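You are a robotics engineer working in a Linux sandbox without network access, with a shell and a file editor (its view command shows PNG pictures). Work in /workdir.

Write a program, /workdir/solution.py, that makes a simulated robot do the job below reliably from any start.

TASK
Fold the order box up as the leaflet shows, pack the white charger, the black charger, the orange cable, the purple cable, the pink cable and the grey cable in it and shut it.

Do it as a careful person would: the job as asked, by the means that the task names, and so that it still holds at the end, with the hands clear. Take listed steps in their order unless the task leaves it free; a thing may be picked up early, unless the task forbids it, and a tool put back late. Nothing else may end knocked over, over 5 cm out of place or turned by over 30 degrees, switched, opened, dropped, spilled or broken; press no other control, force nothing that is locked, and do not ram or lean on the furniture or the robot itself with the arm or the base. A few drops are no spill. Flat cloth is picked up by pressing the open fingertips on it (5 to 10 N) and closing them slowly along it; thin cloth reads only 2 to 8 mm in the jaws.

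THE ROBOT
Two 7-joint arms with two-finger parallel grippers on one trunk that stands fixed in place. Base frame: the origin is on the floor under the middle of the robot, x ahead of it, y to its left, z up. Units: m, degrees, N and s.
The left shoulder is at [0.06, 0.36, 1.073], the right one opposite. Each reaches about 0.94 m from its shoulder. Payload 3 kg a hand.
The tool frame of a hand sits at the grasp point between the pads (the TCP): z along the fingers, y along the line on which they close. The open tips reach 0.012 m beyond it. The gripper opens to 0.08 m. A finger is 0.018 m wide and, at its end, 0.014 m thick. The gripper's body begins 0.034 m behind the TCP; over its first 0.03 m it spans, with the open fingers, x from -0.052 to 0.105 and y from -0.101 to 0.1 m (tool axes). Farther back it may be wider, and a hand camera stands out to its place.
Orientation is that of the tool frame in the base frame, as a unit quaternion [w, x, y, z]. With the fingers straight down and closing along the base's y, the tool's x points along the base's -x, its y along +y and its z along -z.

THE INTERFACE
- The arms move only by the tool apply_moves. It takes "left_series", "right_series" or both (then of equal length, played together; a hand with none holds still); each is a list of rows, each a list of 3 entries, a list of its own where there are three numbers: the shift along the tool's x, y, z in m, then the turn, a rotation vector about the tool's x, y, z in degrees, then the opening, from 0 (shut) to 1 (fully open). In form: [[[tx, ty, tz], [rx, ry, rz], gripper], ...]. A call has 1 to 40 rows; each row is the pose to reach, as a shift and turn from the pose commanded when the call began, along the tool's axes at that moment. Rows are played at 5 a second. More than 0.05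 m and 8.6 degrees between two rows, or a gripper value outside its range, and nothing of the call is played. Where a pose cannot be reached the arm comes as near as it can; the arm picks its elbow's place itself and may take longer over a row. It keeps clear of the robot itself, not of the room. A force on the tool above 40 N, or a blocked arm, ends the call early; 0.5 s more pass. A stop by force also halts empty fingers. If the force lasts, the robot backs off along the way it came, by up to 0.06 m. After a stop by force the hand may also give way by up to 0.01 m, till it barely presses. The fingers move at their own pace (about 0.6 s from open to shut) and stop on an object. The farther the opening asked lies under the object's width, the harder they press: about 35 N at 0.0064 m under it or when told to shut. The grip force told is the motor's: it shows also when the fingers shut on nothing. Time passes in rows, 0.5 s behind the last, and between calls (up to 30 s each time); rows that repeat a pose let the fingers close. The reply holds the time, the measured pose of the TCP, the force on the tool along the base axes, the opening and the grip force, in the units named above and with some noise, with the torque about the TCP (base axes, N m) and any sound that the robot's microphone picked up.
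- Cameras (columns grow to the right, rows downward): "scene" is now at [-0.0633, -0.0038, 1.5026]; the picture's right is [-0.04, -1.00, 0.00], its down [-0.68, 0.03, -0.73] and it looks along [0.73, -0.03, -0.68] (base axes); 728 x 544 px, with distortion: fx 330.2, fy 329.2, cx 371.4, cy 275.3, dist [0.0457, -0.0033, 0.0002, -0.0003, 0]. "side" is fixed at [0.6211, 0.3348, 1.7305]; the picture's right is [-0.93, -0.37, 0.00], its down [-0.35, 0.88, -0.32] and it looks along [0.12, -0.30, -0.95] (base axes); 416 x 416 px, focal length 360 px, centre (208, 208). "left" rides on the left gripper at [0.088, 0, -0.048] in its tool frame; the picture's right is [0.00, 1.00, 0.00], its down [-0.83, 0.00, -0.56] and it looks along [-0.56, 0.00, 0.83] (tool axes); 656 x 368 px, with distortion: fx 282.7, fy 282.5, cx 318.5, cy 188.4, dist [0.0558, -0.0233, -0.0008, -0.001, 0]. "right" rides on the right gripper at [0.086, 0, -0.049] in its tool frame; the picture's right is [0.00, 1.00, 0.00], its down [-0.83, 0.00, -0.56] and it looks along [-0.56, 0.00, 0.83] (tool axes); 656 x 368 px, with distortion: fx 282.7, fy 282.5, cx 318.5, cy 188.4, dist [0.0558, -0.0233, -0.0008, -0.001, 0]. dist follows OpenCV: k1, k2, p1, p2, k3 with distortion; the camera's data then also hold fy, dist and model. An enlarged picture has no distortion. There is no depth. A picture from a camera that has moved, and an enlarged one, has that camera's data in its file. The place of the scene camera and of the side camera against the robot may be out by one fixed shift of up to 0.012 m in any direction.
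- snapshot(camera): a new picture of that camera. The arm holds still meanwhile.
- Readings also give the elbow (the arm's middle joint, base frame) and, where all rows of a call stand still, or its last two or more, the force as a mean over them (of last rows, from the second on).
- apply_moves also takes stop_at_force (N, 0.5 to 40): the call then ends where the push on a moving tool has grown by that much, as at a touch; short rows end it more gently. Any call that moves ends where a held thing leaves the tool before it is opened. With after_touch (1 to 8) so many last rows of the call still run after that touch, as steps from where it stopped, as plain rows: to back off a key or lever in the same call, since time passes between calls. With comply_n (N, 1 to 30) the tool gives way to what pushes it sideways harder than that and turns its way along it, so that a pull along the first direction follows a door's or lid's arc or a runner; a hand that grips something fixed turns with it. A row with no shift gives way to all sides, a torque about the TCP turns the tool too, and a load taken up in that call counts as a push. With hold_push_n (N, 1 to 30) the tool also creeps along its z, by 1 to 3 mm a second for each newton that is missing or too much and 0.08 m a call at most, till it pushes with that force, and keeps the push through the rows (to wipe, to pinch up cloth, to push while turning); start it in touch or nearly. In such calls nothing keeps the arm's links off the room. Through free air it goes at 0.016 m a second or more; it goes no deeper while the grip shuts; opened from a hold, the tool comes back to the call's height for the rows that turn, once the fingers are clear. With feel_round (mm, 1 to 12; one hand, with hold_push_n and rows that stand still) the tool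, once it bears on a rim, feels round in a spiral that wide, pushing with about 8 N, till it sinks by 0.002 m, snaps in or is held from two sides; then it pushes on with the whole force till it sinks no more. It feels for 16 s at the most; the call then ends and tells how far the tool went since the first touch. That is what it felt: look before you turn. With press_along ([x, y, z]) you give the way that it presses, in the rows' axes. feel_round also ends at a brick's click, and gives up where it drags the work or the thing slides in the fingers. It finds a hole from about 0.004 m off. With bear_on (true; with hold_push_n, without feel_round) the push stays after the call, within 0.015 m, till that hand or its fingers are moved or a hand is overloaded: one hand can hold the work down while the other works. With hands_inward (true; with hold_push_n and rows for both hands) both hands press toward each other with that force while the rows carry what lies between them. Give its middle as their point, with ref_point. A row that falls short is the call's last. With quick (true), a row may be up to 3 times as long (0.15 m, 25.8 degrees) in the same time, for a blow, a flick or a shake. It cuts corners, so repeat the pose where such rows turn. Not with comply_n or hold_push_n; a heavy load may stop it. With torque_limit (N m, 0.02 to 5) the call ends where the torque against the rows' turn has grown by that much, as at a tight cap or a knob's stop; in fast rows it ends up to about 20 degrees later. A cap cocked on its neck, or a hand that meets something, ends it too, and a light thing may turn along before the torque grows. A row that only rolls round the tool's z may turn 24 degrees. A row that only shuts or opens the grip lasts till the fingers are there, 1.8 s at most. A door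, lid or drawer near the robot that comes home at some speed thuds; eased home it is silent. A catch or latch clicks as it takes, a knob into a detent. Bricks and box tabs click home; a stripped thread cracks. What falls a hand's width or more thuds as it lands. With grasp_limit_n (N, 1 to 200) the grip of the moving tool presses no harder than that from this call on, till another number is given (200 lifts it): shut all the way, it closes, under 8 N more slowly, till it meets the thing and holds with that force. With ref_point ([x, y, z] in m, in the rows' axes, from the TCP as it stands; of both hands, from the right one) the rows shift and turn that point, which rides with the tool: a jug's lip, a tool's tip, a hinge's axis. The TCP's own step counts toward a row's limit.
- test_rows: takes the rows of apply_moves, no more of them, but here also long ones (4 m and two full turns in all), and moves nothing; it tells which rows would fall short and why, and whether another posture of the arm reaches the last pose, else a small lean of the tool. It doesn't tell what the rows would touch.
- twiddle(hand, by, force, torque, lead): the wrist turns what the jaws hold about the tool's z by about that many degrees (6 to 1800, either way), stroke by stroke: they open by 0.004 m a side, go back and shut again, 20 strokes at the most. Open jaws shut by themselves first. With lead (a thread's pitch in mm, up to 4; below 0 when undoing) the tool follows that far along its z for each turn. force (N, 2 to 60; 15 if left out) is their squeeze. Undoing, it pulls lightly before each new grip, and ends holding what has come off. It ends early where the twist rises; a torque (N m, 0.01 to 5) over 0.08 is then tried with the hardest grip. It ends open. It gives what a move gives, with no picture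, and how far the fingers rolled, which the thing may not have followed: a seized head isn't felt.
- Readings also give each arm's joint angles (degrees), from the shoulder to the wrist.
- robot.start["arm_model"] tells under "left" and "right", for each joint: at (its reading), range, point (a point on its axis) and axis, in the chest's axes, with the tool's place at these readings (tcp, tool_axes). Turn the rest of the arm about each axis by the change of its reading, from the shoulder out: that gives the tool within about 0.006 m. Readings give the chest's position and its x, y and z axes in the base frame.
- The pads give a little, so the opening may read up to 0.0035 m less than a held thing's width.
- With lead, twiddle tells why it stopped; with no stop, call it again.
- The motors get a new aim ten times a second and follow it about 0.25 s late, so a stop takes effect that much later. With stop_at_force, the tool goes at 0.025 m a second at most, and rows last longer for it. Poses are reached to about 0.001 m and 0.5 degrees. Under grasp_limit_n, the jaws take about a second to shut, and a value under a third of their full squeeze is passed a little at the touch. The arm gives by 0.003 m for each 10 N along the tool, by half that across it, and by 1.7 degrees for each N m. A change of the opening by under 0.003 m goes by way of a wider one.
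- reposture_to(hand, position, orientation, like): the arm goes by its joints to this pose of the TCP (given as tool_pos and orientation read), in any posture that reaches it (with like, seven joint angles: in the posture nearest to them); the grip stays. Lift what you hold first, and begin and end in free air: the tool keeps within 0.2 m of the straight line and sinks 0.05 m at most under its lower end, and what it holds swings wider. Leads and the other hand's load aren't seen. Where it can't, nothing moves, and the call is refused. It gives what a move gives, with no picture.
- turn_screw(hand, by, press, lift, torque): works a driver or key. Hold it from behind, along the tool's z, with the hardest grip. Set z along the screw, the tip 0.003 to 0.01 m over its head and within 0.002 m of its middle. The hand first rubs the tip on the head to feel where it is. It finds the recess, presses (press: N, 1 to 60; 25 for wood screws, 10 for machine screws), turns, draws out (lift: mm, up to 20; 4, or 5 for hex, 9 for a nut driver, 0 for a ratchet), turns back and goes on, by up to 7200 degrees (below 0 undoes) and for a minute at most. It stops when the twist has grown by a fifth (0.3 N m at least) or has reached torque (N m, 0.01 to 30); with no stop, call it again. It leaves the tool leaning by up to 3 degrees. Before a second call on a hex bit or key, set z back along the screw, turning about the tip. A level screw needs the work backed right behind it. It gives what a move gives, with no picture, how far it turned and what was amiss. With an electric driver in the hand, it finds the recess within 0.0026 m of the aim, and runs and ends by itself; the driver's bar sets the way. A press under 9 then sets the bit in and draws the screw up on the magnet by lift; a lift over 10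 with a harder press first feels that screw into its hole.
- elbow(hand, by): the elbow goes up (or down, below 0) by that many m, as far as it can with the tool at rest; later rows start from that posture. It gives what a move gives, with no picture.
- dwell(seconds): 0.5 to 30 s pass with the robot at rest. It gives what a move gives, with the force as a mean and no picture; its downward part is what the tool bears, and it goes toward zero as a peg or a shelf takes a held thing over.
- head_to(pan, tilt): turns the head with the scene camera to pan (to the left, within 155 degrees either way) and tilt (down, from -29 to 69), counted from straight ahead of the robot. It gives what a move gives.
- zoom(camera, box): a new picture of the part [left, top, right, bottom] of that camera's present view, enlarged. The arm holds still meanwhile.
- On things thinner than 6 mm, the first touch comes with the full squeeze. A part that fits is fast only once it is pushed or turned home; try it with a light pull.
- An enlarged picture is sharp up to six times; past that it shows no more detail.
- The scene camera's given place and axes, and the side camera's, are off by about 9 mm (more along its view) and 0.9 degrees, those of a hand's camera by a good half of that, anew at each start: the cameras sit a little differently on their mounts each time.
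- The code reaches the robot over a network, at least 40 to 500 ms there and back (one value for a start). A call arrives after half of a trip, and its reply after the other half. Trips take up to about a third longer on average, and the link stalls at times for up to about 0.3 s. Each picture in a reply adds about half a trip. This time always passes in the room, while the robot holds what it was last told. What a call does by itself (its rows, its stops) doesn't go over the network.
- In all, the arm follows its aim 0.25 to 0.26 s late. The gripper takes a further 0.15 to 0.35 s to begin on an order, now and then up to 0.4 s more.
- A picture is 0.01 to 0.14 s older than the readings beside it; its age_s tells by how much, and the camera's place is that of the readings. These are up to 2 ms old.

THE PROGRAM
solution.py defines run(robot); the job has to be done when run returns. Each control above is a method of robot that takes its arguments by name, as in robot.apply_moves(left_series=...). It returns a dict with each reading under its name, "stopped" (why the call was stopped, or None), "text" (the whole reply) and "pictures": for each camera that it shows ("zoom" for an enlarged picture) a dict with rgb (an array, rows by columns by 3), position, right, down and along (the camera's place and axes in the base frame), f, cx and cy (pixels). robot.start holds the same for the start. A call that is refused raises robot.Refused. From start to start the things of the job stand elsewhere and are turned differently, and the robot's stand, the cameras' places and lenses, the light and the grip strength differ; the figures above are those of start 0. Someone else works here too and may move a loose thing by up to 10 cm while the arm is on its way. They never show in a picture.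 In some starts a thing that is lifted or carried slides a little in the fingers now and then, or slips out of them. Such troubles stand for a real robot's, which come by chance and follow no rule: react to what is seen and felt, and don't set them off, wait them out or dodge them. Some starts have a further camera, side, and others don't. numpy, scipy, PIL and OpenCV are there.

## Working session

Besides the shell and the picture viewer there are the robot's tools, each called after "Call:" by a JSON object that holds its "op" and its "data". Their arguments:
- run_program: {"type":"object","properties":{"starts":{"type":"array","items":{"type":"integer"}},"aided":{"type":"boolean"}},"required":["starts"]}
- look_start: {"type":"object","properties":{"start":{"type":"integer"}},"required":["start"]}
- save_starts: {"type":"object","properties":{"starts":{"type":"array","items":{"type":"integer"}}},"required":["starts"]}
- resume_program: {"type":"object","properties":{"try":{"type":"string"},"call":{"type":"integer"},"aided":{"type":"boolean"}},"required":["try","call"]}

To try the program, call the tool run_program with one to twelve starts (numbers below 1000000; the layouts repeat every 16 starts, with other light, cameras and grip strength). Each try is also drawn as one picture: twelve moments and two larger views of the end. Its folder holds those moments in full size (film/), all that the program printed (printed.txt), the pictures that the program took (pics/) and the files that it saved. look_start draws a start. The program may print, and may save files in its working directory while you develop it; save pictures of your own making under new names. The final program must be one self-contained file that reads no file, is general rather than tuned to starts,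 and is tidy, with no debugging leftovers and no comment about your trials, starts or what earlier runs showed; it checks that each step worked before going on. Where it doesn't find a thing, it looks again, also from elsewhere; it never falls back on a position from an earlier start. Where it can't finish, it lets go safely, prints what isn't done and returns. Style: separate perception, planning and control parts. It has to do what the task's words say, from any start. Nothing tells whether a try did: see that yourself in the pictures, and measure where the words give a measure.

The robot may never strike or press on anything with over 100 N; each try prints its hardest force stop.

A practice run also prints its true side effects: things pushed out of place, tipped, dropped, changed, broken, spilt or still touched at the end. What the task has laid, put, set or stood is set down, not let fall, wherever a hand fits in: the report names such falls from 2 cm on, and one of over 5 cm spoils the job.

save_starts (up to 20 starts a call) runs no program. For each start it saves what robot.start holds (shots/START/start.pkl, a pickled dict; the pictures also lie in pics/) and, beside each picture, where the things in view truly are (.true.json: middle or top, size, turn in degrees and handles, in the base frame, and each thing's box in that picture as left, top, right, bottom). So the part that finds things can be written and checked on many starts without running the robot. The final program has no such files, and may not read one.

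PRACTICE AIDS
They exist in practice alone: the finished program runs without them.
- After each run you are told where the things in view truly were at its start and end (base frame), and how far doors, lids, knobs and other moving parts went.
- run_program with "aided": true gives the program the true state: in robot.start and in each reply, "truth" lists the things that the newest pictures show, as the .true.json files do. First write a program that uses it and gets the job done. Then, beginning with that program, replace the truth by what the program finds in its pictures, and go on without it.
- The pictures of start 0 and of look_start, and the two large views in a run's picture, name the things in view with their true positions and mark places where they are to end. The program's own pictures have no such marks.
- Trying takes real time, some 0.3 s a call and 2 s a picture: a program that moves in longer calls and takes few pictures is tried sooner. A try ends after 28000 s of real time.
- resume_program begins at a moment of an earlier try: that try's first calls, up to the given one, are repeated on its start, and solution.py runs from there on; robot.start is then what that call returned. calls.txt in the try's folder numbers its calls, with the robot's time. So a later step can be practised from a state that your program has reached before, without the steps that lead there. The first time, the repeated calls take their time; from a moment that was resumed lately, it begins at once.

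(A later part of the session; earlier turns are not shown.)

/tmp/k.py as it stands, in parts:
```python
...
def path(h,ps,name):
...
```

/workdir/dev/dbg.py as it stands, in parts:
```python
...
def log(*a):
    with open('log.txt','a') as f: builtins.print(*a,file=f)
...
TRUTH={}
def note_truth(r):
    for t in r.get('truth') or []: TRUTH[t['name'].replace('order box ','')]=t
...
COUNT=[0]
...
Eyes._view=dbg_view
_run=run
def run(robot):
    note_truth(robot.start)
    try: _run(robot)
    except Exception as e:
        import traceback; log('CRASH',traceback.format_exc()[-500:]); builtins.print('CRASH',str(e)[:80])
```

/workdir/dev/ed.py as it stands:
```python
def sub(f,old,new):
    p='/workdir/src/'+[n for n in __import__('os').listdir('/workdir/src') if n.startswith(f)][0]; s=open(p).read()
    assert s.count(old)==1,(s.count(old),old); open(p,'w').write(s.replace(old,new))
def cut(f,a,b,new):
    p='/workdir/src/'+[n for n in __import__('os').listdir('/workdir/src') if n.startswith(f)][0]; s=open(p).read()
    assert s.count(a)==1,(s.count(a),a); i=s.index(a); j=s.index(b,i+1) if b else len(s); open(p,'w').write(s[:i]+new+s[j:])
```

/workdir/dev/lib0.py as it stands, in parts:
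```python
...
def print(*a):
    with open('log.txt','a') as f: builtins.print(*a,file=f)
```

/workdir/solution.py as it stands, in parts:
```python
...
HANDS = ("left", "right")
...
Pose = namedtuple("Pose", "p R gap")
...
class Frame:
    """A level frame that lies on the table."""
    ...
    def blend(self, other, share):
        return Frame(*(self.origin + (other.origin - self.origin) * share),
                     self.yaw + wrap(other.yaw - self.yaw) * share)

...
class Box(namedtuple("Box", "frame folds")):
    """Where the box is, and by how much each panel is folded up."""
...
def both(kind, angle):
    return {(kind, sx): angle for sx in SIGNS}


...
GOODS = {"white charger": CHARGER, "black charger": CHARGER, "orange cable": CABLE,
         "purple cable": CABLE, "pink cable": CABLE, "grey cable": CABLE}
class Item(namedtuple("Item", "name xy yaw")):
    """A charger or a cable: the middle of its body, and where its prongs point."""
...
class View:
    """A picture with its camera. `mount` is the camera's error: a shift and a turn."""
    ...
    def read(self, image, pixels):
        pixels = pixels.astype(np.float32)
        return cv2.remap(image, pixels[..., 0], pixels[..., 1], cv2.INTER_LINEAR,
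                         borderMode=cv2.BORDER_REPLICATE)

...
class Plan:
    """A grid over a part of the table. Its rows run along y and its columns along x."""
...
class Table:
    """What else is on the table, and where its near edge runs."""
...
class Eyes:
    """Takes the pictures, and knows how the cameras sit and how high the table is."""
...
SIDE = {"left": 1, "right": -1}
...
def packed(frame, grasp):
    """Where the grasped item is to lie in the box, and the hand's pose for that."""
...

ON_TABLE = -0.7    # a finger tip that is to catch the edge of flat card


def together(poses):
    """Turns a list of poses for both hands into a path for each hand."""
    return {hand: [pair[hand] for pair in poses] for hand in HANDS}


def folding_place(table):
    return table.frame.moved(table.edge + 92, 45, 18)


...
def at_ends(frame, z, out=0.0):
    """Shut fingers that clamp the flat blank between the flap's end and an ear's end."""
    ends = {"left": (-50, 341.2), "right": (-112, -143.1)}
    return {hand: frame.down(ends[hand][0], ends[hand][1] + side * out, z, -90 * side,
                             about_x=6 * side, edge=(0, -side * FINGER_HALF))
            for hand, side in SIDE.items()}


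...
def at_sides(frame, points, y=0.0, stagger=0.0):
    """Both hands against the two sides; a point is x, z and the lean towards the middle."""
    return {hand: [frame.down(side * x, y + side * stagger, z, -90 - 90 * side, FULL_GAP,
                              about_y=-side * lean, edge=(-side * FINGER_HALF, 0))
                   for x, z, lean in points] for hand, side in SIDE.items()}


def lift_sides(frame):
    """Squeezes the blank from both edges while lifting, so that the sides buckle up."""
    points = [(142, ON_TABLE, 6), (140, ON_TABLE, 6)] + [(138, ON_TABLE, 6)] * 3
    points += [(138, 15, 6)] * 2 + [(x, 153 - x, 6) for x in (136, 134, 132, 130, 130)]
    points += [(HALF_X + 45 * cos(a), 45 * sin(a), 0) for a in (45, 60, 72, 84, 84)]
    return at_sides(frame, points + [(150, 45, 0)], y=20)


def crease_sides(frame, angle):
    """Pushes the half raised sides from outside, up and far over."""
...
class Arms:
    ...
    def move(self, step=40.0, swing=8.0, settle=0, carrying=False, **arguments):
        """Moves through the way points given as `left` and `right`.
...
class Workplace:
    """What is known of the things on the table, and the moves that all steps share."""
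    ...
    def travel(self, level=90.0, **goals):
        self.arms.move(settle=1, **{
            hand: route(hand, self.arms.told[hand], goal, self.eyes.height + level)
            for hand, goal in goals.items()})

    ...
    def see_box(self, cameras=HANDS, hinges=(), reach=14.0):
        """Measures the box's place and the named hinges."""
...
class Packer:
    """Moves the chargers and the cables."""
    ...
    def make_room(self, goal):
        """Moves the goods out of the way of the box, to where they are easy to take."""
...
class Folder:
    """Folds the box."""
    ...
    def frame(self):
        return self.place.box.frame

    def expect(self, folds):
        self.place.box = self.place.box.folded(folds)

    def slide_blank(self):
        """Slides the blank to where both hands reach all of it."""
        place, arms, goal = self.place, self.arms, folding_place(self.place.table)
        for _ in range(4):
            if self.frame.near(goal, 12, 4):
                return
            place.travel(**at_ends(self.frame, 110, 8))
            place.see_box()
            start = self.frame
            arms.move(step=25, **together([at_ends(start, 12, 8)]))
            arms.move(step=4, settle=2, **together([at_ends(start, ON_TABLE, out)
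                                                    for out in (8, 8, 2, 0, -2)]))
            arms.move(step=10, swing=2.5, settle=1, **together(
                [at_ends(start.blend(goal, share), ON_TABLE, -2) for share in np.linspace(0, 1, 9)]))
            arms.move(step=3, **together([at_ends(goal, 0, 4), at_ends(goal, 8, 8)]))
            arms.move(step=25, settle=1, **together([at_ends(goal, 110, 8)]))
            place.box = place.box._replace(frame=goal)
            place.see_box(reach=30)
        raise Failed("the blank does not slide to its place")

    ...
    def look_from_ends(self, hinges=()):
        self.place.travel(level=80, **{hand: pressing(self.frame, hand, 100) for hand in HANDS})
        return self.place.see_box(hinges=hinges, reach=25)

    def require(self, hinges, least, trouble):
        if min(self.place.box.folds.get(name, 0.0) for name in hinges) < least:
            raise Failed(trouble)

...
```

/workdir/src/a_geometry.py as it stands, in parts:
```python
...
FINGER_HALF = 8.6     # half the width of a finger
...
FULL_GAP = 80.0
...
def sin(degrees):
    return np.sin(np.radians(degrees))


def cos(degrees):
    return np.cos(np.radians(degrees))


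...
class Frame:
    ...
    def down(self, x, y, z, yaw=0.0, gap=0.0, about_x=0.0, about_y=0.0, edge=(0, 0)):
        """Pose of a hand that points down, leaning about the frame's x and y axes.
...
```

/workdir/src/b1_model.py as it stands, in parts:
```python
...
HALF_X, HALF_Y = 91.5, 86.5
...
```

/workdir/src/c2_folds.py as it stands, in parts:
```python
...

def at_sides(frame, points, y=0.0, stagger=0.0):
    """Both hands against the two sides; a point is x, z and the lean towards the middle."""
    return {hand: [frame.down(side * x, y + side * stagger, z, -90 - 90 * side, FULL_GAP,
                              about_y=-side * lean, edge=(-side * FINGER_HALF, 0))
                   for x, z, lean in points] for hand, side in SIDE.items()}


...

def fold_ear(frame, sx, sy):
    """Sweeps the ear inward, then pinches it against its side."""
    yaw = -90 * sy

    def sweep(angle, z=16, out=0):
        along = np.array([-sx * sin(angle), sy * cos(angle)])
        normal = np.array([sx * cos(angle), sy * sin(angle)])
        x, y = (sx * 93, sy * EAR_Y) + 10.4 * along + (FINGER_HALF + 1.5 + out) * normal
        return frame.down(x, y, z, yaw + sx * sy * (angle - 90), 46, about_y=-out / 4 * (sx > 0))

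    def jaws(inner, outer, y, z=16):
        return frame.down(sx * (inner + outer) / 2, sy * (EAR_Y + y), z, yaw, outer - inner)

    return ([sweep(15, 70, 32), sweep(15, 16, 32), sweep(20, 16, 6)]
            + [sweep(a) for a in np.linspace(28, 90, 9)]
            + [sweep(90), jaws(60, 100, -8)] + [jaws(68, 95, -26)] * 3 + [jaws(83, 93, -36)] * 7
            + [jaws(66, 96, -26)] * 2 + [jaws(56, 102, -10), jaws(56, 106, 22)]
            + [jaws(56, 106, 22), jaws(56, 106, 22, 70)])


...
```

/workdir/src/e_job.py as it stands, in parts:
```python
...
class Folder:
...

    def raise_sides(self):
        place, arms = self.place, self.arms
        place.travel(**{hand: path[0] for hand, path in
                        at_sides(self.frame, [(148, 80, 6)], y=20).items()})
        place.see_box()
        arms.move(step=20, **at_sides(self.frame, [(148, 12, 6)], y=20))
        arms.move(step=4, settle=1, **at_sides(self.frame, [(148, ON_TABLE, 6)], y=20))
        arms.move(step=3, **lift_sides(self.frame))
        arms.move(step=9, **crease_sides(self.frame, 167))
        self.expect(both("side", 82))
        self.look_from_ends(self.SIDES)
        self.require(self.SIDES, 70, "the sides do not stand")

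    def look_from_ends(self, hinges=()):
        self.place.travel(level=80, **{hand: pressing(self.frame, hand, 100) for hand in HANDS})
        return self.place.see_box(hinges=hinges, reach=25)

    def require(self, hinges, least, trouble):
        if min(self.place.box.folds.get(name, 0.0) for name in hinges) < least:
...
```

```bash
cd /workdir && cat > /tmp/e.py <<'E'
exec(open('/workdir/dev/ed.py').read())
cut('e_','def run(robot):',None,'''class Job:
    """Takes the steps in their order."""

    def __init__(self, robot):
        self.place = place = Workplace(robot)
        self.packer, self.folder = packer, folder = Packer(place), Folder(place)
        self.steps = [
            ("find the things", place.survey),
            ("make room", lambda: packer.make_room(folding_place(place.table))),
            ("lay out the blank", folder.slide_blank),
            ("raise the sides", folder.raise_sides),
            ("fold in the ears", folder.fold_ears),
            ("fold the front wall", folder.fold_front),
            ("turn the box", folder.turn_tray),
            ("crease the back wall and the flap", folder.crease_lid),
            ("crease the lid's wings", folder.crease_wings),
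            *[(f"pack the {name}", partial(packer.pack, name)) for name in GOODS],
            ("swing the lid over", folder.swing_lid),
            ("tuck in the flap", folder.tuck_flap)]

    def attempt(self, title, step):
        step()
        return True

    def run(self):
        while self.steps and self.attempt(*self.steps[0]):
            del self.steps[0]


def run(robot):
    Job(robot).run()
''')
sub('e_','''            arms.move(step=4, settle=2, **together([at_ends(start, ON_TABLE, out)
                                                    for out in (8, 8, 2, 0, -2)]))
            arms.move(step=10, swing=2.5, settle=1, **together(
                [at_ends(start.blend(goal, share), ON_TABLE, -2) for share in np.linspace(0, 1, 9)]))
            arms.move(step=3, **together([at_ends(goal, 0, 4), at_ends(goal, 8, 8)]))
''','''            arms.move(step=4, settle=2, **together(
                [at_ends(start, OVER_TABLE, out) for out in (8, 8, 2, 0, -2)]))
            arms.move(step=10, swing=2.5, settle=1, **together(
                [at_ends(start.blend(goal, share), OVER_TABLE, -2)
                 for share in np.linspace(0, 1, 9)]))
            arms.move(step=3, **together([at_ends(goal, 1, 4), at_ends(goal, 8, 8)]))
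''')
sub('c2','''ON_TABLE = -0.7    # a finger tip that is to catch the edge of flat card
''','''ON_TABLE = -0.7     # a finger tip that is to lift the edge of flat card
OVER_TABLE = 0.6    # one that is to push it along
''')
E
python3 /tmp/e.py
python3 - <<'E'
s=open('/workdir/dev/dbg.py').read()
s=s[:s.index('_run=run')]+'''
def plain(job):
    p=job.place; t=p.table
    return dict(count=COUNT[0],left=len(job.steps),title=job.steps[0][0],mounts=p.eyes.mounts,casts=p.eyes.casts,height=p.eyes.height,box=(p.box.frame.origin,p.box.frame.yaw,p.box.folds),
        items={n:tuple(i) for n,i in p.items.items()},packed={n:tuple(i) for n,i in job.packer.packed.items()},told={h:tuple(q) for h,q in p.arms.told.items()},
        table=None if t is None else (t.edge,t.room.astype(np.float16)),wide={k:v for k,v in p.eyes.wide.picture.items() if k!='rgb'},truth=TRUTH,
        extra={k:v for k,v in vars(job.folder).items() if k not in('place','arms','eyes')})
_attempt=Job.attempt
def dbg_attempt(self,title,step):
    log(f'== {title} @{COUNT[0]}'); pickle.dump(plain(self),open(f'st{COUNT[0]:03d}.pk','wb'))
    if STOP and title.startswith(STOP): raise SystemExit
    return _attempt(self,title,step)
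Job.attempt=dbg_attempt
STATE=None; STOP=None
def restore(robot):
    import base64,zlib
    d=pickle.loads(zlib.decompress(base64.b64decode(STATE))); COUNT[0]=d['count']; TRUTH.update(d['truth'])
    def init(self,call):
        self.call=call; self.mounts,self.casts,self.height=d['mounts'],d['casts'],d['height']
        self.wide=View('scene',dict(d['wide'],rgb=np.zeros((544,728,3))),self.mounts['scene'])
    Eyes.__init__=init
    job=Job(robot); p=job.place; titles=[t for t,_ in job.steps]
    job.steps=job.steps[titles.index(d['title']):] if d['title'] in titles else job.steps[-d['left']:]
    p.box=Box(Frame(*d['box'][0],d['box'][1]),d['box'][2]); p.items={n:Item(*i) for n,i in d['items'].items()}
    job.packer.packed={n:Item(*i) for n,i in d['packed'].items()}; p.arms.told={h:Pose(*q) for h,q in d['told'].items()}
    vars(job.folder).update(d['extra'])
    t=p.table=Table.__new__(Table); t.frame=Frame(0,0,d['height']); t.plan=Plan((440,1100),(-620,520),3.0); t.edge,t.room=d['table'][0],d['table'][1].astype(float)
    return job
def main(job): job.run()
def run(robot):
    note_truth(robot.start)
    try: main(restore(robot) if STATE else Job(robot))
    except SystemExit: pass
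    except Exception as e:
        import traceback; log('CRASH',' < '.join(f'{f.name}:{f.lineno}' for f in traceback.extract_tb(e.__traceback__)[::-1][:4]),repr(e)[:200]); builtins.print('CRASH',str(e)[:80])
'''
open('/workdir/dev/dbg.py','w').write(s)
E
cat > dev/mk <<'E'
#!/usr/bin/env python3
# mk [final] [x=extra] [from=RUN:CALL] [stop=title]
import sys,glob,os,base64,zlib,subprocess
os.chdir('/workdir'); o=dict(a.split('=',1) if '=' in a else (a,1) for a in sys.argv[1:])
s=''.join(open(f).read() for f in sorted(glob.glob('src/*.py')))
if 'final' not in o:
    s+=open('dev/dbg.py').read()
    if 'from' in o:
        r,c=o['from'].split(':'); s+='STATE=%r\n'%base64.b64encode(zlib.compress(open(f'runs/{r}/st{int(c):03d}.pk','rb').read()))
    if 'stop' in o: s+='STOP=%r\n'%o['stop']
    if 'x' in o: s+=open(f"dev/{o['x']}.py").read()
open('solution.py','w').write(s); compile(s,'solution.py','exec')
subprocess.run('python3 -m pyflakes solution.py 2>/dev/null | grep -v redefinition | head',shell=True)
E
cat > dev/x1.py <<'E'
_cs=crease_sides
def rs(self):
    place, arms = self.place, self.arms
    place.travel(**{hand: path[0] for hand, path in at_sides(self.frame, [(148, 80, 6)], y=20).items()})
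    place.see_box()
    arms.move(step=20, **at_sides(self.frame, [(148, 12, 6)], y=20))
    arms.move(step=4, settle=1, **at_sides(self.frame, [(148, ON_TABLE, 6)], y=20))
    arms.move(step=3, **lift_sides(self.frame))
    P=crease_sides(self.frame, 167)
    for a,b in ((0,8),(8,11),(11,13),(13,14),(14,15),(15,18),(18,20),(20,21),(21,99)):
        arms.move(step=9, **{h:P[h][a:b] for h in HANDS})
    self.expect(both("side", 82))
    self.look_from_ends(self.SIDES)
    self.require(self.SIDES, 70, "the sides do not stand")
Folder.raise_sides=rs
E
dev/mk x=x1
```

```text
(no output)
```

Call:
{"op": "run_program", "data": {"starts": [2,10,14], "aided": true}}

```text
start 2: the program ran to its end; ended at 146 s after 66 calls; force stops 1, the hardest at 44 N; side effects: order box right side is still touched; order box right back ear is still touched; order box left side is still touched; order box left front ear is still touched; picture: runs/048_start2/film.png
truly, at the start (base frame, m): order box middle [0.726, 0.013, 0.741], turned 8.0 degrees; white charger middle [0.91, -0.201, 0.752], turned -64.0 degrees; order box inside top [0.725, 0.014, 0.743], turned 8.0 degrees; black charger middle [0.62, -0.296, 0.752], turned -2.0 degrees; orange cable middle [0.661, -0.453, 0.749], turned -118.0 degrees; purple cable middle [0.867, -0.306, 0.749], turned -79.0 degrees; pink cable middle [0.776, -0.293, 0.749], turned 168.0 degrees; grey cable middle [0.639, -0.378, 0.749], turned 163.0 degrees; order box left back ear middle [0.595, 0.106, 0.741], turned to 0.0 degrees (shut 90.0, open 0.0); order box left side middle [0.61, -0.004, 0.741], turned to 0.0 degrees (shut 90.0, open 0.0); order box left lid wing middle [0.589, 0.217, 0.741], turned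 to 0.0 degrees (shut 90.0, open 0.0); order box left front ear middle [0.626, -0.115, 0.741], turned to -0.0 degrees (shut 90.0, open 0.0); order box back wall middle [0.71, 0.123, 0.741], turned to -0.0 degrees (shut 90.0, open 0.0); order box lid middle [0.695, 0.229, 0.741], turned to 0.0 degrees (shut 90.0, open 0.0); order box inner wall middle [0.75, -0.154, 0.741], turned to -0.0 degrees (shut 90.0, open 0.0); order box front wall middle [0.742, -0.098, 0.741], turned to -0.0 degrees (shut 90.0, open 0.0)
truly, at the end (base frame, m): order box middle [0.62, 0.043, 0.741], turned 19.0 degrees; white charger middle [0.7, -0.3, 0.752], turned -76.0 degrees; order box inside top [0.619, 0.045, 0.743], turned 19.0 degrees; black charger middle [0.62, -0.296, 0.752], turned -2.0 degrees; orange cable middle [0.661, -0.453, 0.749], turned -118.0 degrees; purple cable middle [0.796, -0.367, 0.749], turned -84.0 degrees; pink cable middle [0.776, -0.293, 0.749], turned 168.0 degrees; grey cable middle [0.639, -0.378, 0.749], turned 163.0 degrees; order box right side middle [0.69, 0.067, 0.759], turned to 135.8 degrees (shut 90.0, open 0.0); order box left side middle [0.553, 0.021, 0.756], turned to 145.8 degrees (shut 90.0, open 0.0); order box left front ear middle [0.582, -0.086, 0.766], turned to -24.8 degrees (shut 90.0, open 0.0); order box right back ear middle [0.655, 0.173, 0.76], turned to -2.6 degrees (shut 90.0, open 0.0); order box front wall middle [0.656, -0.062, 0.742], turned to 0.2 degrees (shut 90.0, open 0.0); order box back wall middle [0.584, 0.149, 0.741], turned to 0.0 degrees (shut 90.0, open 0.0); order box wall top middle [0.665, -0.089, 0.742], turned to -0.0 degrees (shut 90.0, open 0.0); order box left back ear middle [0.512, 0.122, 0.765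], turned to -22.8 degrees (shut 90.0, open 0.0)
truly, parts that move: order box left back ear turns from 90 (shut) to 0 (open) degrees: 0 at the start, -22.8 to 0 on the way, -22.8 at the end; order box left side turns from 90 (shut) to 0 (open) degrees: 0 at the start, 0 to 145.9 on the way, 145.8 at the end; order box left lid wing turns from 90 (shut) to 0 (open) degrees: 0 at the start, 0 to 0 on the way, 0 at the end; order box left front ear turns from 90 (shut) to 0 (open) degrees: -0 at the start, -24.8 to 0.2 on the way, -24.8 at the end; order box back wall turns from 90 (shut) to 0 (open) degrees: -0 at the start, -0.2 to 0.1 on the way, 0 at the end; order box lid turns from 90 (shut) to 0 (open) degrees: 0 at the start, 0 to 0.3 on the way, 0 at the end; order box inner wall turns from 90 (shut) to 0 (open) degrees: -0 at the start, -0 to -0 on the way, -0 at the end; order box front wall turns from 90 (shut) to 0 (open) degrees: -0 at the start, -0.1 to 0.3 on the way, 0.2 at the end
CRASH stopped in row 3 (right hand): the force on the tool passed its limit at 44 N (t

start 10: the program ran to its end; ended at 156 s after 72 calls; force stops 0; side effects: none; picture: runs/048_start10/film.png
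truly, at the start (base frame, m): order box middle [0.681, -0.045, 0.741], turned 0.0 degrees; white charger middle [0.688, -0.299, 0.752], turned 118.0 degrees; order box inside top [0.681, -0.043, 0.743], turned 0.0 degrees; black charger middle [0.863, -0.127, 0.752], turned -135.0 degrees; orange cable middle [0.602, -0.295, 0.749], turned -178.0 degrees; purple cable middle [0.838, -0.322, 0.749], turned 174.0 degrees; pink cable middle [0.866, -0.239, 0.749], turned -148.0 degrees; grey cable middle [0.668, -0.451, 0.749], turned 83.0 degrees; order box left front ear middle [0.565, -0.158, 0.741], turned to -0.0 degrees (shut 90.0, open 0.0); order box left back ear middle [0.564, 0.066, 0.741], turned to 0.0 degrees (shut 90.0, open 0.0); order box left side middle [0.564, -0.045, 0.741], turned to 0.0 degrees (shut 90.0, open 0.0); order box inner wall middle [0.682, -0.213, 0.741], turned to -0.0 degrees (shut 90.0, open 0.0); order box left lid wing middle [0.573, 0.176, 0.741], turned to 0.0 degrees (shut 90.0, open 0.0); order box wall top middle [0.682, -0.185, 0.741], turned to -0.0 degrees (shut 90.0, open 0.0); order box front wall middle [0.681, -0.157, 0.741], turned to -0.0 degrees (shut 90.0, open 0.0); order box back wall middle [0.68, 0.067, 0.741], turned to -0.0 degrees (shut 90.0, open 0.0)
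truly, at the end (base frame, m): order box middle [0.635, 0.05, 0.741], turned 18.0 degrees; white charger middle [0.688, -0.299, 0.752], turned 118.0 degrees; order box inside top [0.634, 0.051, 0.743], turned 18.0 degrees; black charger middle [0.758, -0.362, 0.752], turned -151.0 degrees; orange cable middle [0.602, -0.295, 0.749], turned -178.0 degrees; purple cable middle [0.838, -0.322, 0.749], turned 174.0 degrees; pink cable middle [0.796, -0.273, 0.749], turned -148.0 degrees; grey cable middle [0.668, -0.451, 0.749], turned 83.0 degrees; order box inner wall middle [0.685, -0.111, 0.742], turned to 0.0 degrees (shut 90.0, open 0.0); order box wall top middle [0.677, -0.084, 0.742], turned to 0.0 degrees (shut 90.0, open 0.0); order box lid middle [0.569, 0.258, 0.741], turned to -0.0 degrees (shut 90.0, open 0.0); order box front wall middle [0.668, -0.057, 0.742], turned to 0.0 degrees (shut 90.0, open 0.0); order box back wall middle [0.601, 0.156, 0.741], turned to 0.0 degrees (shut 90.0, open 0.0); order box left lid wing middle [0.466, 0.229, 0.742], turned to 0.0 degrees (shut 90.0, open 0.0); order box left front ear middle [0.56, -0.092, 0.753], turned to 0.2 degrees (shut 90.0, open 0.0); order box left back ear middle [0.492, 0.121, 0.753], turned to 0.0 degrees (shut 90.0, open 0.0)
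truly, parts that move: order box left front ear turns from 90 (shut) to 0 (open) degrees: -0 at the start, -0 to 0.2 on the way, 0.2 at the end; order box left back ear turns from 90 (shut) to 0 (open) degrees: 0 at the start, 0 to 0 on the way, 0 at the end; order box left side turns from 90 (shut) to 0 (open) degrees: 0 at the start, 0 to 26.4 on the way, 26.4 at the end; order box inner wall turns from 90 (shut) to 0 (open) degrees: -0 at the start, -0 to -0 on the way, 0 at the end; order box left lid wing turns from 90 (shut) to 0 (open) degrees: 0 at the start, 0 to 0 on the way, 0 at the end; order box wall top turns from 90 (shut) to 0 (open) degrees: -0 at the start, -0 to -0 on the way, 0 at the end; order box front wall turns from 90 (shut) to 0 (open) degrees: -0 at the start, -0 to -0 on the way, 0 at the end; order box back wall turns from 90 (shut) to 0 (open) degrees: -0 at the start, -0 to -0 on the way, 0 at the end
CRASH the sides do not stand

start 14: the program ran to its end; ended at 230 s after 102 calls; force stops 0; side effects: none; picture: runs/048_start14/film.png
truly, at the start (base frame, m): order box middle [0.689, 0.154, 0.741], turned 26.0 degrees; white charger middle [0.901, -0.146, 0.752], turned -48.0 degrees; order box inside top [0.688, 0.156, 0.743], turned 26.0 degrees; black charger middle [0.646, -0.146, 0.752], turned -139.0 degrees; orange cable middle [0.798, -0.096, 0.749], turned -156.0 degrees; purple cable middle [0.71, -0.232, 0.749], turned -53.0 degrees; pink cable middle [0.835, -0.251, 0.749], turned -173.0 degrees; grey cable middle [0.875, -0.031, 0.749], turned -66.0 degrees; order box back wall middle [0.64, 0.255, 0.741], turned to -0.0 degrees (shut 90.0, open 0.0); order box lid middle [0.593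, 0.351, 0.741], turned to -0.0 degrees (shut 90.0, open 0.0); order box right back ear middle [0.745, 0.306, 0.741], turned to 0.0 degrees (shut 90.0, open 0.0); order box left back ear middle [0.536, 0.203, 0.741], turned to 0.0 degrees (shut 90.0, open 0.0); order box right lid wing middle [0.688, 0.4, 0.741], turned to 0.0 degrees (shut 90.0, open 0.0); order box left lid wing middle [0.496, 0.307, 0.741], turned to 0.0 degrees (shut 90.0, open 0.0); order box right side middle [0.794, 0.206, 0.741], turned to 0.0 degrees (shut 90.0, open 0.0); order box left side middle [0.584, 0.103, 0.741], turned to 0.0 degrees (shut 90.0, open 0.0)
truly, at the end (base frame, m): order box middle [0.64, 0.053, 0.741], turned 18.0 degrees; white charger middle [0.727, -0.356, 0.752], turned -44.0 degrees; order box inside top [0.639, 0.055, 0.743], turned 18.0 degrees; black charger middle [0.647, -0.261, 0.752], turned -175.0 degrees; orange cable middle [0.798, -0.321, 0.749], turned -173.0 degrees; purple cable middle [0.729, -0.273, 0.749], turned -57.0 degrees; pink cable middle [0.835, -0.251, 0.749], turned -173.0 degrees; grey cable middle [0.798, -0.381, 0.749], turned -139.0 degrees; order box inner wall middle [0.693, -0.106, 0.742], turned to -0.0 degrees (shut 90.0, open 0.0); order box wall top middle [0.684, -0.08, 0.742], turned to -0.0 degrees (shut 90.0, open 0.0); order box lid middle [0.571, 0.261, 0.742], turned to -0.0 degrees (shut 90.0, open 0.0); order box front wall middle [0.675, -0.053, 0.742], turned to 0.0 degrees (shut 90.0, open 0.0); order box back wall middle [0.605, 0.159, 0.742], turned to 0.0 degrees (shut 90.0, open 0.0); order box left front ear middle [0.568, -0.089, 0.754], turned to 0.6 degrees (shut 90.0, open 0.0); order box left lid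 wing middle [0.469, 0.23, 0.742], turned to -0.0 degrees (shut 90.0, open 0.0); order box left back ear middle [0.497, 0.123, 0.754], turned to 0.0 degrees (shut 90.0, open 0.0)
truly, parts that move: order box back wall turns from 90 (shut) to 0 (open) degrees: -0 at the start, -0.1 to -0 on the way, 0 at the end; order box lid turns from 90 (shut) to 0 (open) degrees: -0 at the start, -0 to 0.1 on the way, -0 at the end; order box right back ear turns from 90 (shut) to 0 (open) degrees: 0 at the start, 0 to 0.1 on the way, 0.1 at the end; order box left back ear turns from 90 (shut) to 0 (open) degrees: 0 at the start, 0 to 0 on the way, 0 at the end; order box right lid wing turns from 90 (shut) to 0 (open) degrees: 0 at the start, 0 to 0 on the way, 0 at the end; order box left lid wing turns from 90 (shut) to 0 (open) degrees: 0 at the start, 0 to 0 on the way, -0 at the end; order box right side turns from 90 (shut) to 0 (open) degrees: 0 at the start, 0 to 28.8 on the way, 21.3 at the end; order box left side turns from 90 (shut) to 0 (open) degrees: 0 at the start, 0 to 29.4 on the way, 29.4 at the end
CRASH the sides do not stand
```

```bash
cd /workdir && for s in 2 10 14; do dev/lg $s | sed -n '/== lay out/,$p' | grep -v '|left$\||right$' | sed -n '3,22p' | cut -c1-150; echo; done
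```

```text
 FIT l+r q0.86 [725.5 11.3 740.1] 8.2 err [-0.6 -0.7] 0.2 
47 t105 slide_blank:1490 B726,12,8 | l:-51,354,25 F0,-1,-1 g0 r:-112,-156,25 F0,0,1 g0
48 t108 slide_blank:1491 B725,10,8 | l:-50,349,13 F1,5,0 g0 r:-111,-151,14 F0,-5,1 g0
49 t112 slide_blank:1493 B627,44,18 | l:-48,350,14 F1,6,1 g0 r:-111,-150,14 F-1,-6,1 g0
50 t113 slide_blank:1496 B627,44,18 | l:-50,358,21 F0,0,1 g0 r:-111,-158,21 F0,0,1 g0
51 t115 slide_blank:1497 B627,44,18 | l:-47,358,124 F0,0,0 g0 r:-112,-159,123 F0,0,0 g0
 FIT l+r q0.70 [627. 42.3 740.1] 17.7 err [-0.5 -1.6] -0.3 
== raise the sides @53
54 t119 rs:1783 B627,44,18 | l:153,17,95 F1,0,0 g79.9 r:-155,19,93 F0,1,0 g79.8
 FIT l+r q0.94 [627.8 44.1 740.1] 17.8 err [0.7 -0.1] -0.2 
57 t121 rs:1785 B627,44,18 | l:156,19,27 F0,1,1 g79.9 r:-156,19,26 F-2,0,0 g79.8
58 t123 rs:1786 B627,44,18 | l:156,19,13 F1,0,2 g79.9 r:-155,20,12 F-1,0,0 g79.8
59 t132 rs:1787 B641,49,18 LS=39 RS=40 | l:106,18,58 F0,0,0 g79.9 r:-135,19,57 F0,0,-1 g79.8
60 t135 rs:1787 B641,49,18 LS=39 RS=40 | l:144,18,57 F0,-1,0 g79.9 r:-174,19,58 F0,0,0 g79.8
61 t140 rs:1790 B629,46,18 LS=68 RS=69 | l:119,34,51 F3,0,-1 g79.9 r:-122,-37,51 F-2,-1,0 g79.8
62 t142 rs:1790 B616,41,18 tilt2 LS=122 RS=85 | l:107,34,50 F4,0,0 g79.9 r:-83,-35,49 F-4,-1,0 g79.8
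63 t143 rs:1790 B616,41,19 LS=138 RS=111 LFE=-6 | l:94,33,41 F4,1,-1 g79.8 r:-70,-34,42 F-5,-1,5 g79.8
64 t144 rs:1790 B618,43,19 LS=142 RS=130 LFE=-13 | l:84,32,36 F3,2,2 g80 r:-66,-34,39 F-9,-3,15 g79.7
65 t145 rs:1790 B620,43,18 LS=146 RS=137 LFE=-22 RFE=-2 RBE=-4 | l:80,33,33 F5,3,7 g79.5 r:-64,-35,37 F-15,-3,26 g79.9
66 t146 rs:1790 B620,43,19 LS=146 RS=136 LFE=-25 LBE=-23 RBE=-3 | l:81,32,33 F5,5,20 g79.6 r:-64,-33,38 F-20,-5,36 g80

 FIT l+r q0.63 [680.4 -45.6 740.1] 0.3 err [-0.6 -0.6] 0.3 
47 t102 slide_blank:1490 B681,-45,0 | l:-54,356,24 F1,0,0 g0 r:-112,-160,26 F0,1,0 g0.1
48 t104 slide_blank:1491 B681,-46,0 | l:-53,349,14 F1,5,0 g0 r:-111,-151,14 F-1,-5,2 g0.1
49 t110 slide_blank:1493 B629,44,18 | l:-51,350,14 F0,7,0 g0 r:-112,-149,14 F0,-7,1 g0.1
50 t112 slide_blank:1496 B629,44,18 | l:-51,357,21 F-1,0,0 g0 r:-112,-157,21 F0,1,0 g0.1
51 t113 slide_blank:1497 B629,44,18 | l:-53,359,123 F0,0,0 g0 r:-115,-157,123 F0,0,0 g0.1
 FIT l+r q0.71 [627.9 43.4 740.1] 17.6 err [-1.3 -0.2] -0.4 
== raise the sides @53
54 t118 rs:1783 B629,44,18 | l:152,18,93 F0,0,0 g80 r:-156,21,93 F0,-1,0 g80
 FIT l+r q0.94 [628.8 44.6 740.1] 17.9 err [0. 0.6] -0.1 
57 t120 rs:1785 B629,44,18 | l:154,21,26 F-1,0,0 g80 r:-156,21,24 F1,0,0 g80
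58 t121 rs:1786 B629,44,18 | l:155,21,13 F-1,-1,2 g80 r:-155,21,12 F0,0,0 g80
59 t131 rs:1787 B653,53,17 LS=26 RS=24 | l:90,21,56 F0,-1,0 g80 r:-142,17,57 F0,1,0 g80
60 t134 rs:1787 B653,53,17 LS=26 RS=24 | l:132,21,56 F-1,1,0 g80 r:-184,17,58 F0,0,0 g80
61 t140 rs:1790 B635,50,18 LS=26 RS=18 | l:111,33,49 F0,0,0 g80 r:-128,-38,51 F0,0,-1 g80
62 t141 rs:1790 B635,50,18 LS=26 RS=18 | l:86,31,50 F-1,0,0 g80 r:-102,-39,50 F-1,1,-1 g80
63 t143 rs:1790 B635,50,18 LS=26 RS=18 | l:71,32,39 F0,0,1 g80 r:-88,-38,39 F0,0,-1 g80
64 t144 rs:1790 B635,50,18 LS=26 RS=18 | l:66,32,34 F0,0,0 g80 r:-83,-39,33 F0,0,0 g80
65 t145 rs:1790 B635,50,18 LS=26 RS=18 | l:61,32,27 F-1,0,1 g80 r:-79,-38,26 F-1,-1,1 g80
66 t146 rs:1790 B635,50,18 LS=26 RS=18 | l:58,32,19 F0,0,0 g80 r:-75,-38,18 F0,0,0 g80

 FIT l+r q0.95 [689. 155.4 739.9] 26.2 err [-0.3 1.7] 0.2 
77 t176 slide_blank:1490 B690,154,26 | l:-51,358,24 F0,1,0 g0.1 r:-112,-156,25 F0,0,0 g0
78 t179 slide_blank:1491 B690,154,26 | l:-50,349,14 F1,4,0 g0.1 r:-112,-150,13 F0,-4,0 g0
79 t183 slide_blank:1493 B632,45,18 | l:-50,349,13 F0,5,1 g0.1 r:-112,-150,14 F0,-5,1 g0
80 t185 slide_blank:1496 B632,45,18 | l:-51,357,21 F-1,0,0 g0.1 r:-113,-158,22 F-1,0,0 g0
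81 t187 slide_blank:1497 B632,45,18 | l:-51,358,123 F0,0,0 g0.1 r:-112,-157,123 F0,0,0 g0
 FIT l+r q0.98 [631.2 46.3 739.9] 17.8 err [-0.4 1.5] -0.2 
== raise the sides @83
84 t192 rs:1783 B632,45,18 | l:155,22,94 F0,1,0 g79.9 r:-155,22,95 F1,0,0 g80
 FIT l+r q0.86 [633.7 44.3 739.9] 17.9 err [1.4 -1.2] -0.1 
87 t194 rs:1785 B632,45,18 | l:156,18,27 F-1,0,0 g79.9 r:-154,19,25 F0,1,1 g80
88 t196 rs:1786 B632,45,18 | l:157,18,13 F-1,0,1 g79.9 r:-154,19,12 F0,0,-1 g80
89 t205 rs:1787 B660,57,18 LS=29 RS=29 | l:87,16,57 F-1,0,0 g79.9 r:-145,16,57 F0,-1,0 g80
90 t208 rs:1787 B660,57,18 LS=29 RS=29 | l:128,16,56 F0,1,0 g79.9 r:-188,16,57 F0,0,0 g80
91 t214 rs:1790 B640,53,18 LS=29 RS=21 | l:111,29,51 F1,0,0 g79.9 r:-127,-41,50 F1,0,0 g80
92 t215 rs:1790 B640,53,18 LS=29 RS=21 | l:86,28,49 F0,0,1 g79.9 r:-102,-42,49 F0,0,1 g80
93 t216 rs:1790 B640,53,18 LS=29 RS=21 | l:72,28,40 F0,0,0 g79.9 r:-89,-41,40 F0,0,0 g80
94 t217 rs:1790 B640,53,18 LS=29 RS=21 | l:65,28,32 F0,1,0 g79.9 r:-82,-41,33 F0,0,1 g80
95 t218 rs:1790 B640,53,18 LS=29 RS=21 | l:61,28,27 F0,0,1 g79.9 r:-78,-40,26 F0,0,0 g80
96 t220 rs:1790 B640,53,18 LS=29 RS=21 | l:58,28,19 F0,0,0 g79.9 r:-76,-41,18 F0,0,0 g80
```

```bash
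cd /workdir && grep -l "a178" runs/*/printed.txt runs/*/log.txt 2>/dev/null; f=$(grep -l "a178" runs/*/printed.txt runs/*/log.txt 2>/dev/null| tail -1); grep -v "J \[" $f | cut -c1-210 | tail -24; ls runs/048_start2/film
```

```text
runs/016_start2/log.txt
a95 t=78.5 box=[3.0, 0.0, 3.0] 17.0 tilt 0 | LS=89 RS=99 LFE=0 RFE=-0 LBE=0 RBE=0 FW=0 BW=-0 | l:[101.0, 34.2, 50.3] F[3.0, -0.1, -0.0] g80.1 r:[-101.7, -35.3, 52.0] F[-3.3, 0.1, -0.4] g79.7
dwell t=111.6 box=[3.0, 0.0, 3.0] 17.0 tilt 0 | LS=89 RS=99 LFE=0 RFE=-0 LBE=0 RBE=0 FW=0 BW=-0 | l:[101.0, 34.2, 50.3] F[3.2, 0.0, -0.1] g80.1 r:[-101.7, -35.3, 52.0] F[-3.3, 0.3, -0.2] g79.7
rel t=114.0 box=[3.0, 0.0, 2.0] 17.0 tilt 0 | LS=54 RS=61 LFE=0 RFE=-0 LBE=0 RBE=0 FW=0 BW=-0 | l:[129.9, 34.5, 49.4] F[0.6, -0.0, 0.3] g80.1 r:[-128.7, -34.1, 48.2] F[-0.7, -0.2, 0.2] g79.7
a95 t=116.6 box=[4.0, -0.0, 4.0] 18.0 tilt 0 | LS=89 RS=101 LFE=0 RFE=-0 LBE=0 RBE=0 FW=0 BW=-0 | l:[101.1, 35.7, 50.5] F[3.2, -0.1, -0.2] g80.1 r:[-100.4, -34.5, 51.4] F[-3.3, 0.1, -0.3] g79.7
rel t=119.0 box=[2.0, -1.0, 1.0] 17.0 tilt 0 | LS=54 RS=62 LFE=0 RFE=-0 LBE=0 RBE=0 FW=0 BW=0 | l:[128.1, 36.0, 48.9] F[0.6, 0.1, -0.3] g80.1 r:[-130.0, -34.1, 49.2] F[-0.5, 0.2, -0.2] g79.7
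a95 t=121.5 box=[4.0, -0.0, 4.0] 17.0 tilt 1 | LS=88 RS=102 LFE=0 RFE=-0 LBE=0 RBE=0 FW=0 BW=-0 | l:[100.3, 36.0, 51.7] F[2.7, -0.1, -0.1] g80.1 r:[-101.7, -34.7, 52.0] F[-3.0, 0.3, -0.4] g79.7
rel t=123.9 box=[2.0, 1.0, 1.0] 18.0 tilt 0 | LS=54 RS=61 LFE=0 RFE=-0 LBE=0 RBE=0 FW=0 BW=0 | l:[129.5, 35.8, 48.7] F[1.0, -0.0, 0.5] g80.1 r:[-130.1, -34.7, 49.1] F[-0.7, 0.2, -0.0] g79.7
a120 t=126.9 box=[6.0, 2.0, 1.0] 18.0 tilt 0 | LS=109 RS=129 LFE=0 RFE=-0 RBE=0 FW=0 WT=0 BW=0 | l:[84.7, 36.4, 44.0] F[3.6, 0.2, 0.4] g80.1 r:[-87.2, -34.7, 45.7] F[-3.8, -0.2, 1.4] g79.6
rel t=130.1 box=[4.0, 2.0, 2.0] 17.0 tilt 0 | LS=56 RS=67 LFE=0 RFE=-0 LBE=0 RBE=0 FW=0 BW=-0 | l:[129.3, 34.9, 50.4] F[-0.1, -0.1, -0.1] g80.1 r:[-130.9, -33.7, 47.6] F[0.2, -0.0, -0.0] g79.7
a135 t=133.6 box=[5.0, 3.0, 1.0] 18.0 tilt 0 | LS=127 RS=138 LFE=0 RFE=-3 RBE=-5 FW=0 WT=0 BW=0 | l:[78.4, 35.5, 38.9] F[5.0, 0.0, 4.6] g79.8 r:[-78.1, -33.9, 38.8] F[-3.7, -0.5, 1.2] g79.6
rel t=137.0 box=[3.0, 2.0, 2.0] 17.0 tilt 0 | LS=66 RS=75 LFE=0 RFE=-1 LBE=0 RBE=-1 FW=0 BW=-0 | l:[128.9, 34.9, 49.4] F[0.2, -0.0, 0.0] g79.9 r:[-130.5, -32.2, 49.7] F[-0.1, 0.1, -0.1] g79.8
a150 t=140.6 box=[3.0, 3.0, 1.0] 18.0 tilt 0 | LS=140 RS=143 LFE=-8 RFE=-11 RBE=-16 FW=-0 WT=0 BW=0 | l:[74.8, 35.3, 34.9] F[9.2, 0.7, 11.4] g79.9 r:[-74.2, -33.4, 32.5] F[-10.4, -3.2, 7.6] g78.9
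rel t=143.9 box=[4.0, 3.0, 1.0] 18.0 tilt 0 | LS=74 RS=80 LFE=-1 RFE=-1 LBE=-1 RBE=-4 FW=0 BW=-0 | l:[128.7, 35.3, 49.3] F[0.1, -0.0, 0.0] g80.0 r:[-129.7, -34.7, 48.8] F[-0.3, 0.2, 0.0] g79.8
a165 t=147.7 box=[2.0, 4.0, 1.0] 18.0 tilt 0 | LS=145 RS=146 LFE=-18 RFE=-18 RBE=-26 FW=0 WT=0 BW=0 | l:[72.3, 36.7, 32.5] F[10.8, 3.8, 24.4] g79.7 r:[-70.5, -33.5, 31.4] F[-20.4, -4.2, 23.7] g79.1
rel t=151.5 box=[2.0, 4.0, 1.0] 17.0 tilt 0 | LS=81 RS=84 LFE=-5 RFE=-8 LBE=-6 RBE=-11 FW=0 BW=0 | l:[129.3, 35.7, 47.4] F[0.2, 0.2, 0.1] g80.1 r:[-129.4, -34.0, 48.6] F[-0.3, -0.1, -0.3] g79.7
   STOP stopped in row 14 (right hand): the force on the tool passed its limit at 47 N (the readings are from after th
a178 t=154.8 box=[3.0, 2.0, 1.0] 19.0 tilt 0 | LS=141 RS=142 LFE=-13 RFE=-16 RBE=-18 FW=0 WT=0 BW=0 | l:[74.9, 35.2, 34.2] F[3.9, 0.9, 3.5] g79.7 r:[-71.9, -33.7, 34.2] F[-3.4, 0.0, 6.4] g79.4
   STOP stopped in row 5 (right hand): the force on the tool passed its limit at 53 N (the readings are from after the
rel t=156.3 box=[4.0, 3.0, 1.0] 19.0 tilt 0 | LS=144 RS=145 LFE=-18 RFE=-21 RBE=-23 FW=0 WT=0 BW=0 | l:[74.7, 35.5, 32.7] F[3.4, 2.2, 9.1] g79.3 r:[-68.3, -32.5, 33.8] F[-5.2, 1.0, 6.1] g79.4
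   STOP stopped in row 18 (right hand): the force on the tool passed its limit at 51 N (the readings are from after th
a178 t=160.4 box=[4.0, 4.0, 1.0] 20.0 tilt 0 | LS=141 RS=143 LFE=-12 RFE=-16 RBE=-17 FW=0 WT=-0 BW=0 | l:[77.5, 37.4, 32.8] F[2.8, 2.7, 3.2] g79.6 r:[-72.0, -35.6, 32.3] F[-2.9, -1.9, 6.8] g79.5
dwell t=183.6 box=[4.0, 4.0, 1.0] 20.0 tilt 0 | LS=141 RS=142 LFE=-14 RFE=-16 RBE=-20 FW=0 WT=-0 BW=0 | l:[77.7, 37.3, 32.8] F[2.8, 1.6, 4.6] g79.6 r:[-71.9, -35.5, 32.2] F[-3.2, -0.8, 7.1] g79.5
   STOP stopped in row 4 (right hand): the force on the tool passed its limit at 46 N (the readings are from after the
rel t=185.1 box=[6.0, 5.0, 1.0] 20.0 tilt 0 | LS=142 RS=144 LFE=-16 RFE=-20 RBE=-21 FW=0 WT=-0 BW=0 | l:[77.9, 36.3, 32.0] F[4.1, -1.8, 4.5] g79.2 r:[-69.5, -35.4, 32.5] F[-3.4, -0.7, 6.7] g79.5
00_0s.png
01_11s.png
02_24s.png
03_31s.png
04_46s.png
05_63s.png
06_77s.png
07_89s.png
08_103s.png
09_112s.png
10_132s.png
11_146s.png
```

View /workdir/runs/048_start2/film.png

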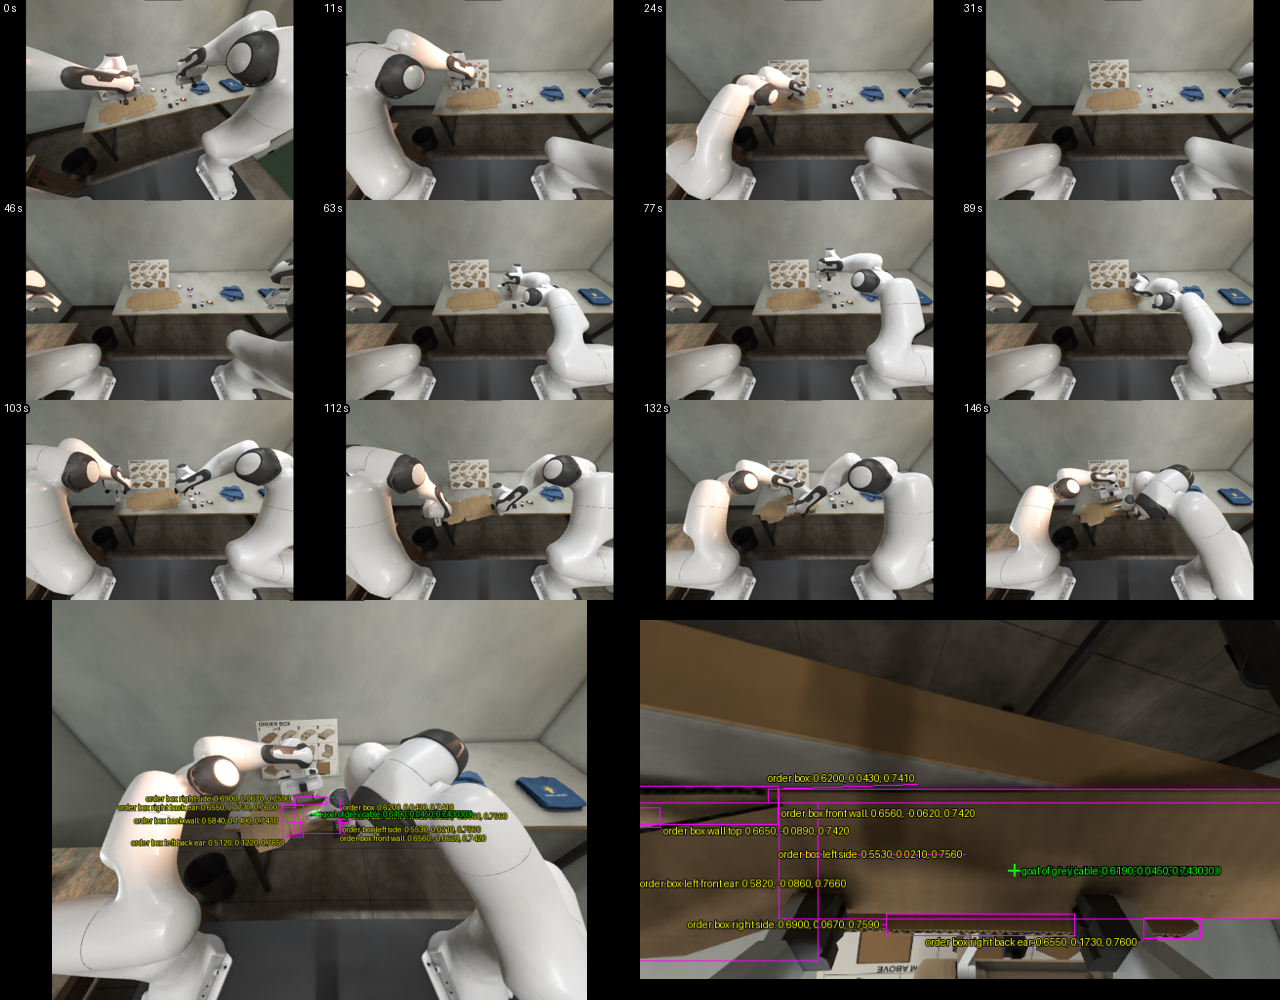

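```bash
cd /workdir && cat > /tmp/e.py <<'E'
exec(open('/workdir/dev/ed.py').read())
cut('c2','def at_sides(','def fold_ear(','''def at_side(frame, hand, x, z, lean):
    """An open hand on its own side of the box, leaning towards the middle."""
    side = SIDE[hand]
    return frame.down(side * x, side * 15, z, -90 - 90 * side, FULL_GAP, about_y=-side * lean,
                      edge=(-side * FINGER_HALF, 0))


def on_base(frame, hand, z):
    return at_side(frame, hand, 38, z + 2 * FINGER_HALF * sin(10), -10)


def raise_side(frame, hand, angle):
    """Pushes against the side's edge while lifting it, then bends it over to its stop."""
    def arc(a):
        return (HALF_X + 40 * cos(a) + 1.5 * sin(a), min(1.5 + 40 * sin(a) - 1.5 * cos(a), 37),
                np.interp(a, (90, 130), (-10, -30)))

    low = ON_TABLE if hand == "left" else -4    # the near side reaches over the table's edge
    lift = [(150, 12, 6), (150, 6, 6), (150, 2, 6), (150, low, 6), (148, low, 6), (142, low, 6),
            (139, low, 6), (137, low, 6), (137, low, 6), (137, low, 6), (136.5, 4, 6),
            (136, 9, 5), (135, 14, 4), (133, 19, 2), (129, 24, -1), (122, 29, -5)]
    if angle > 20:
        lift = [(150, 12, 0), (150, 12, 0), (133, 16, 0), (122, 27, -5)]
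    angles = [*range(58, 158, 11), 157, 157, *range(146, 58, -11)]
    return [at_side(frame, hand, *point) for point in
            [(150, 70, 0), *lift, *map(arc, angles), (125, 45, -10), (125, 70, -10)]]


''')
cut('e_','    def raise_sides(self):','    def look_from_ends','''    def raise_sides(self):
        place, arms = self.place, self.arms
        for hand, holder in (("right", "left"), ("left", "right")):
            frame, hinge = self.frame, ("side", SIDE[hand])
            path = raise_side(frame, hand, place.box.folds.get(hinge, 0.0))
            place.travel(level=70, **{hand: path[0], holder: on_base(frame, holder, 70)})
            arms.move(step=20, **{hand: path[1:2], holder: [on_base(frame, holder, 12)]})
            arms.move(step=4, settle=1, **{holder: [on_base(frame, holder, -3)]})
            arms.move(step=9, **{hand: path[2:11]})
            arms.move(step=9, **{hand: path[11:17]})
            arms.move(step=9, **{hand: path[17:29]})
            arms.move(step=9, **{hand: path[29:]})
            arms.move(step=4, **{holder: [on_base(frame, holder, 8)]})
            self.expect({hinge: 80})
        self.look_from_ends(self.SIDES)
        self.require(self.SIDES, 70, "the sides do not stand")

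''')
E
python3 /tmp/e.py; dev/mk from=048_start2:53
```

```text
(no output)
```

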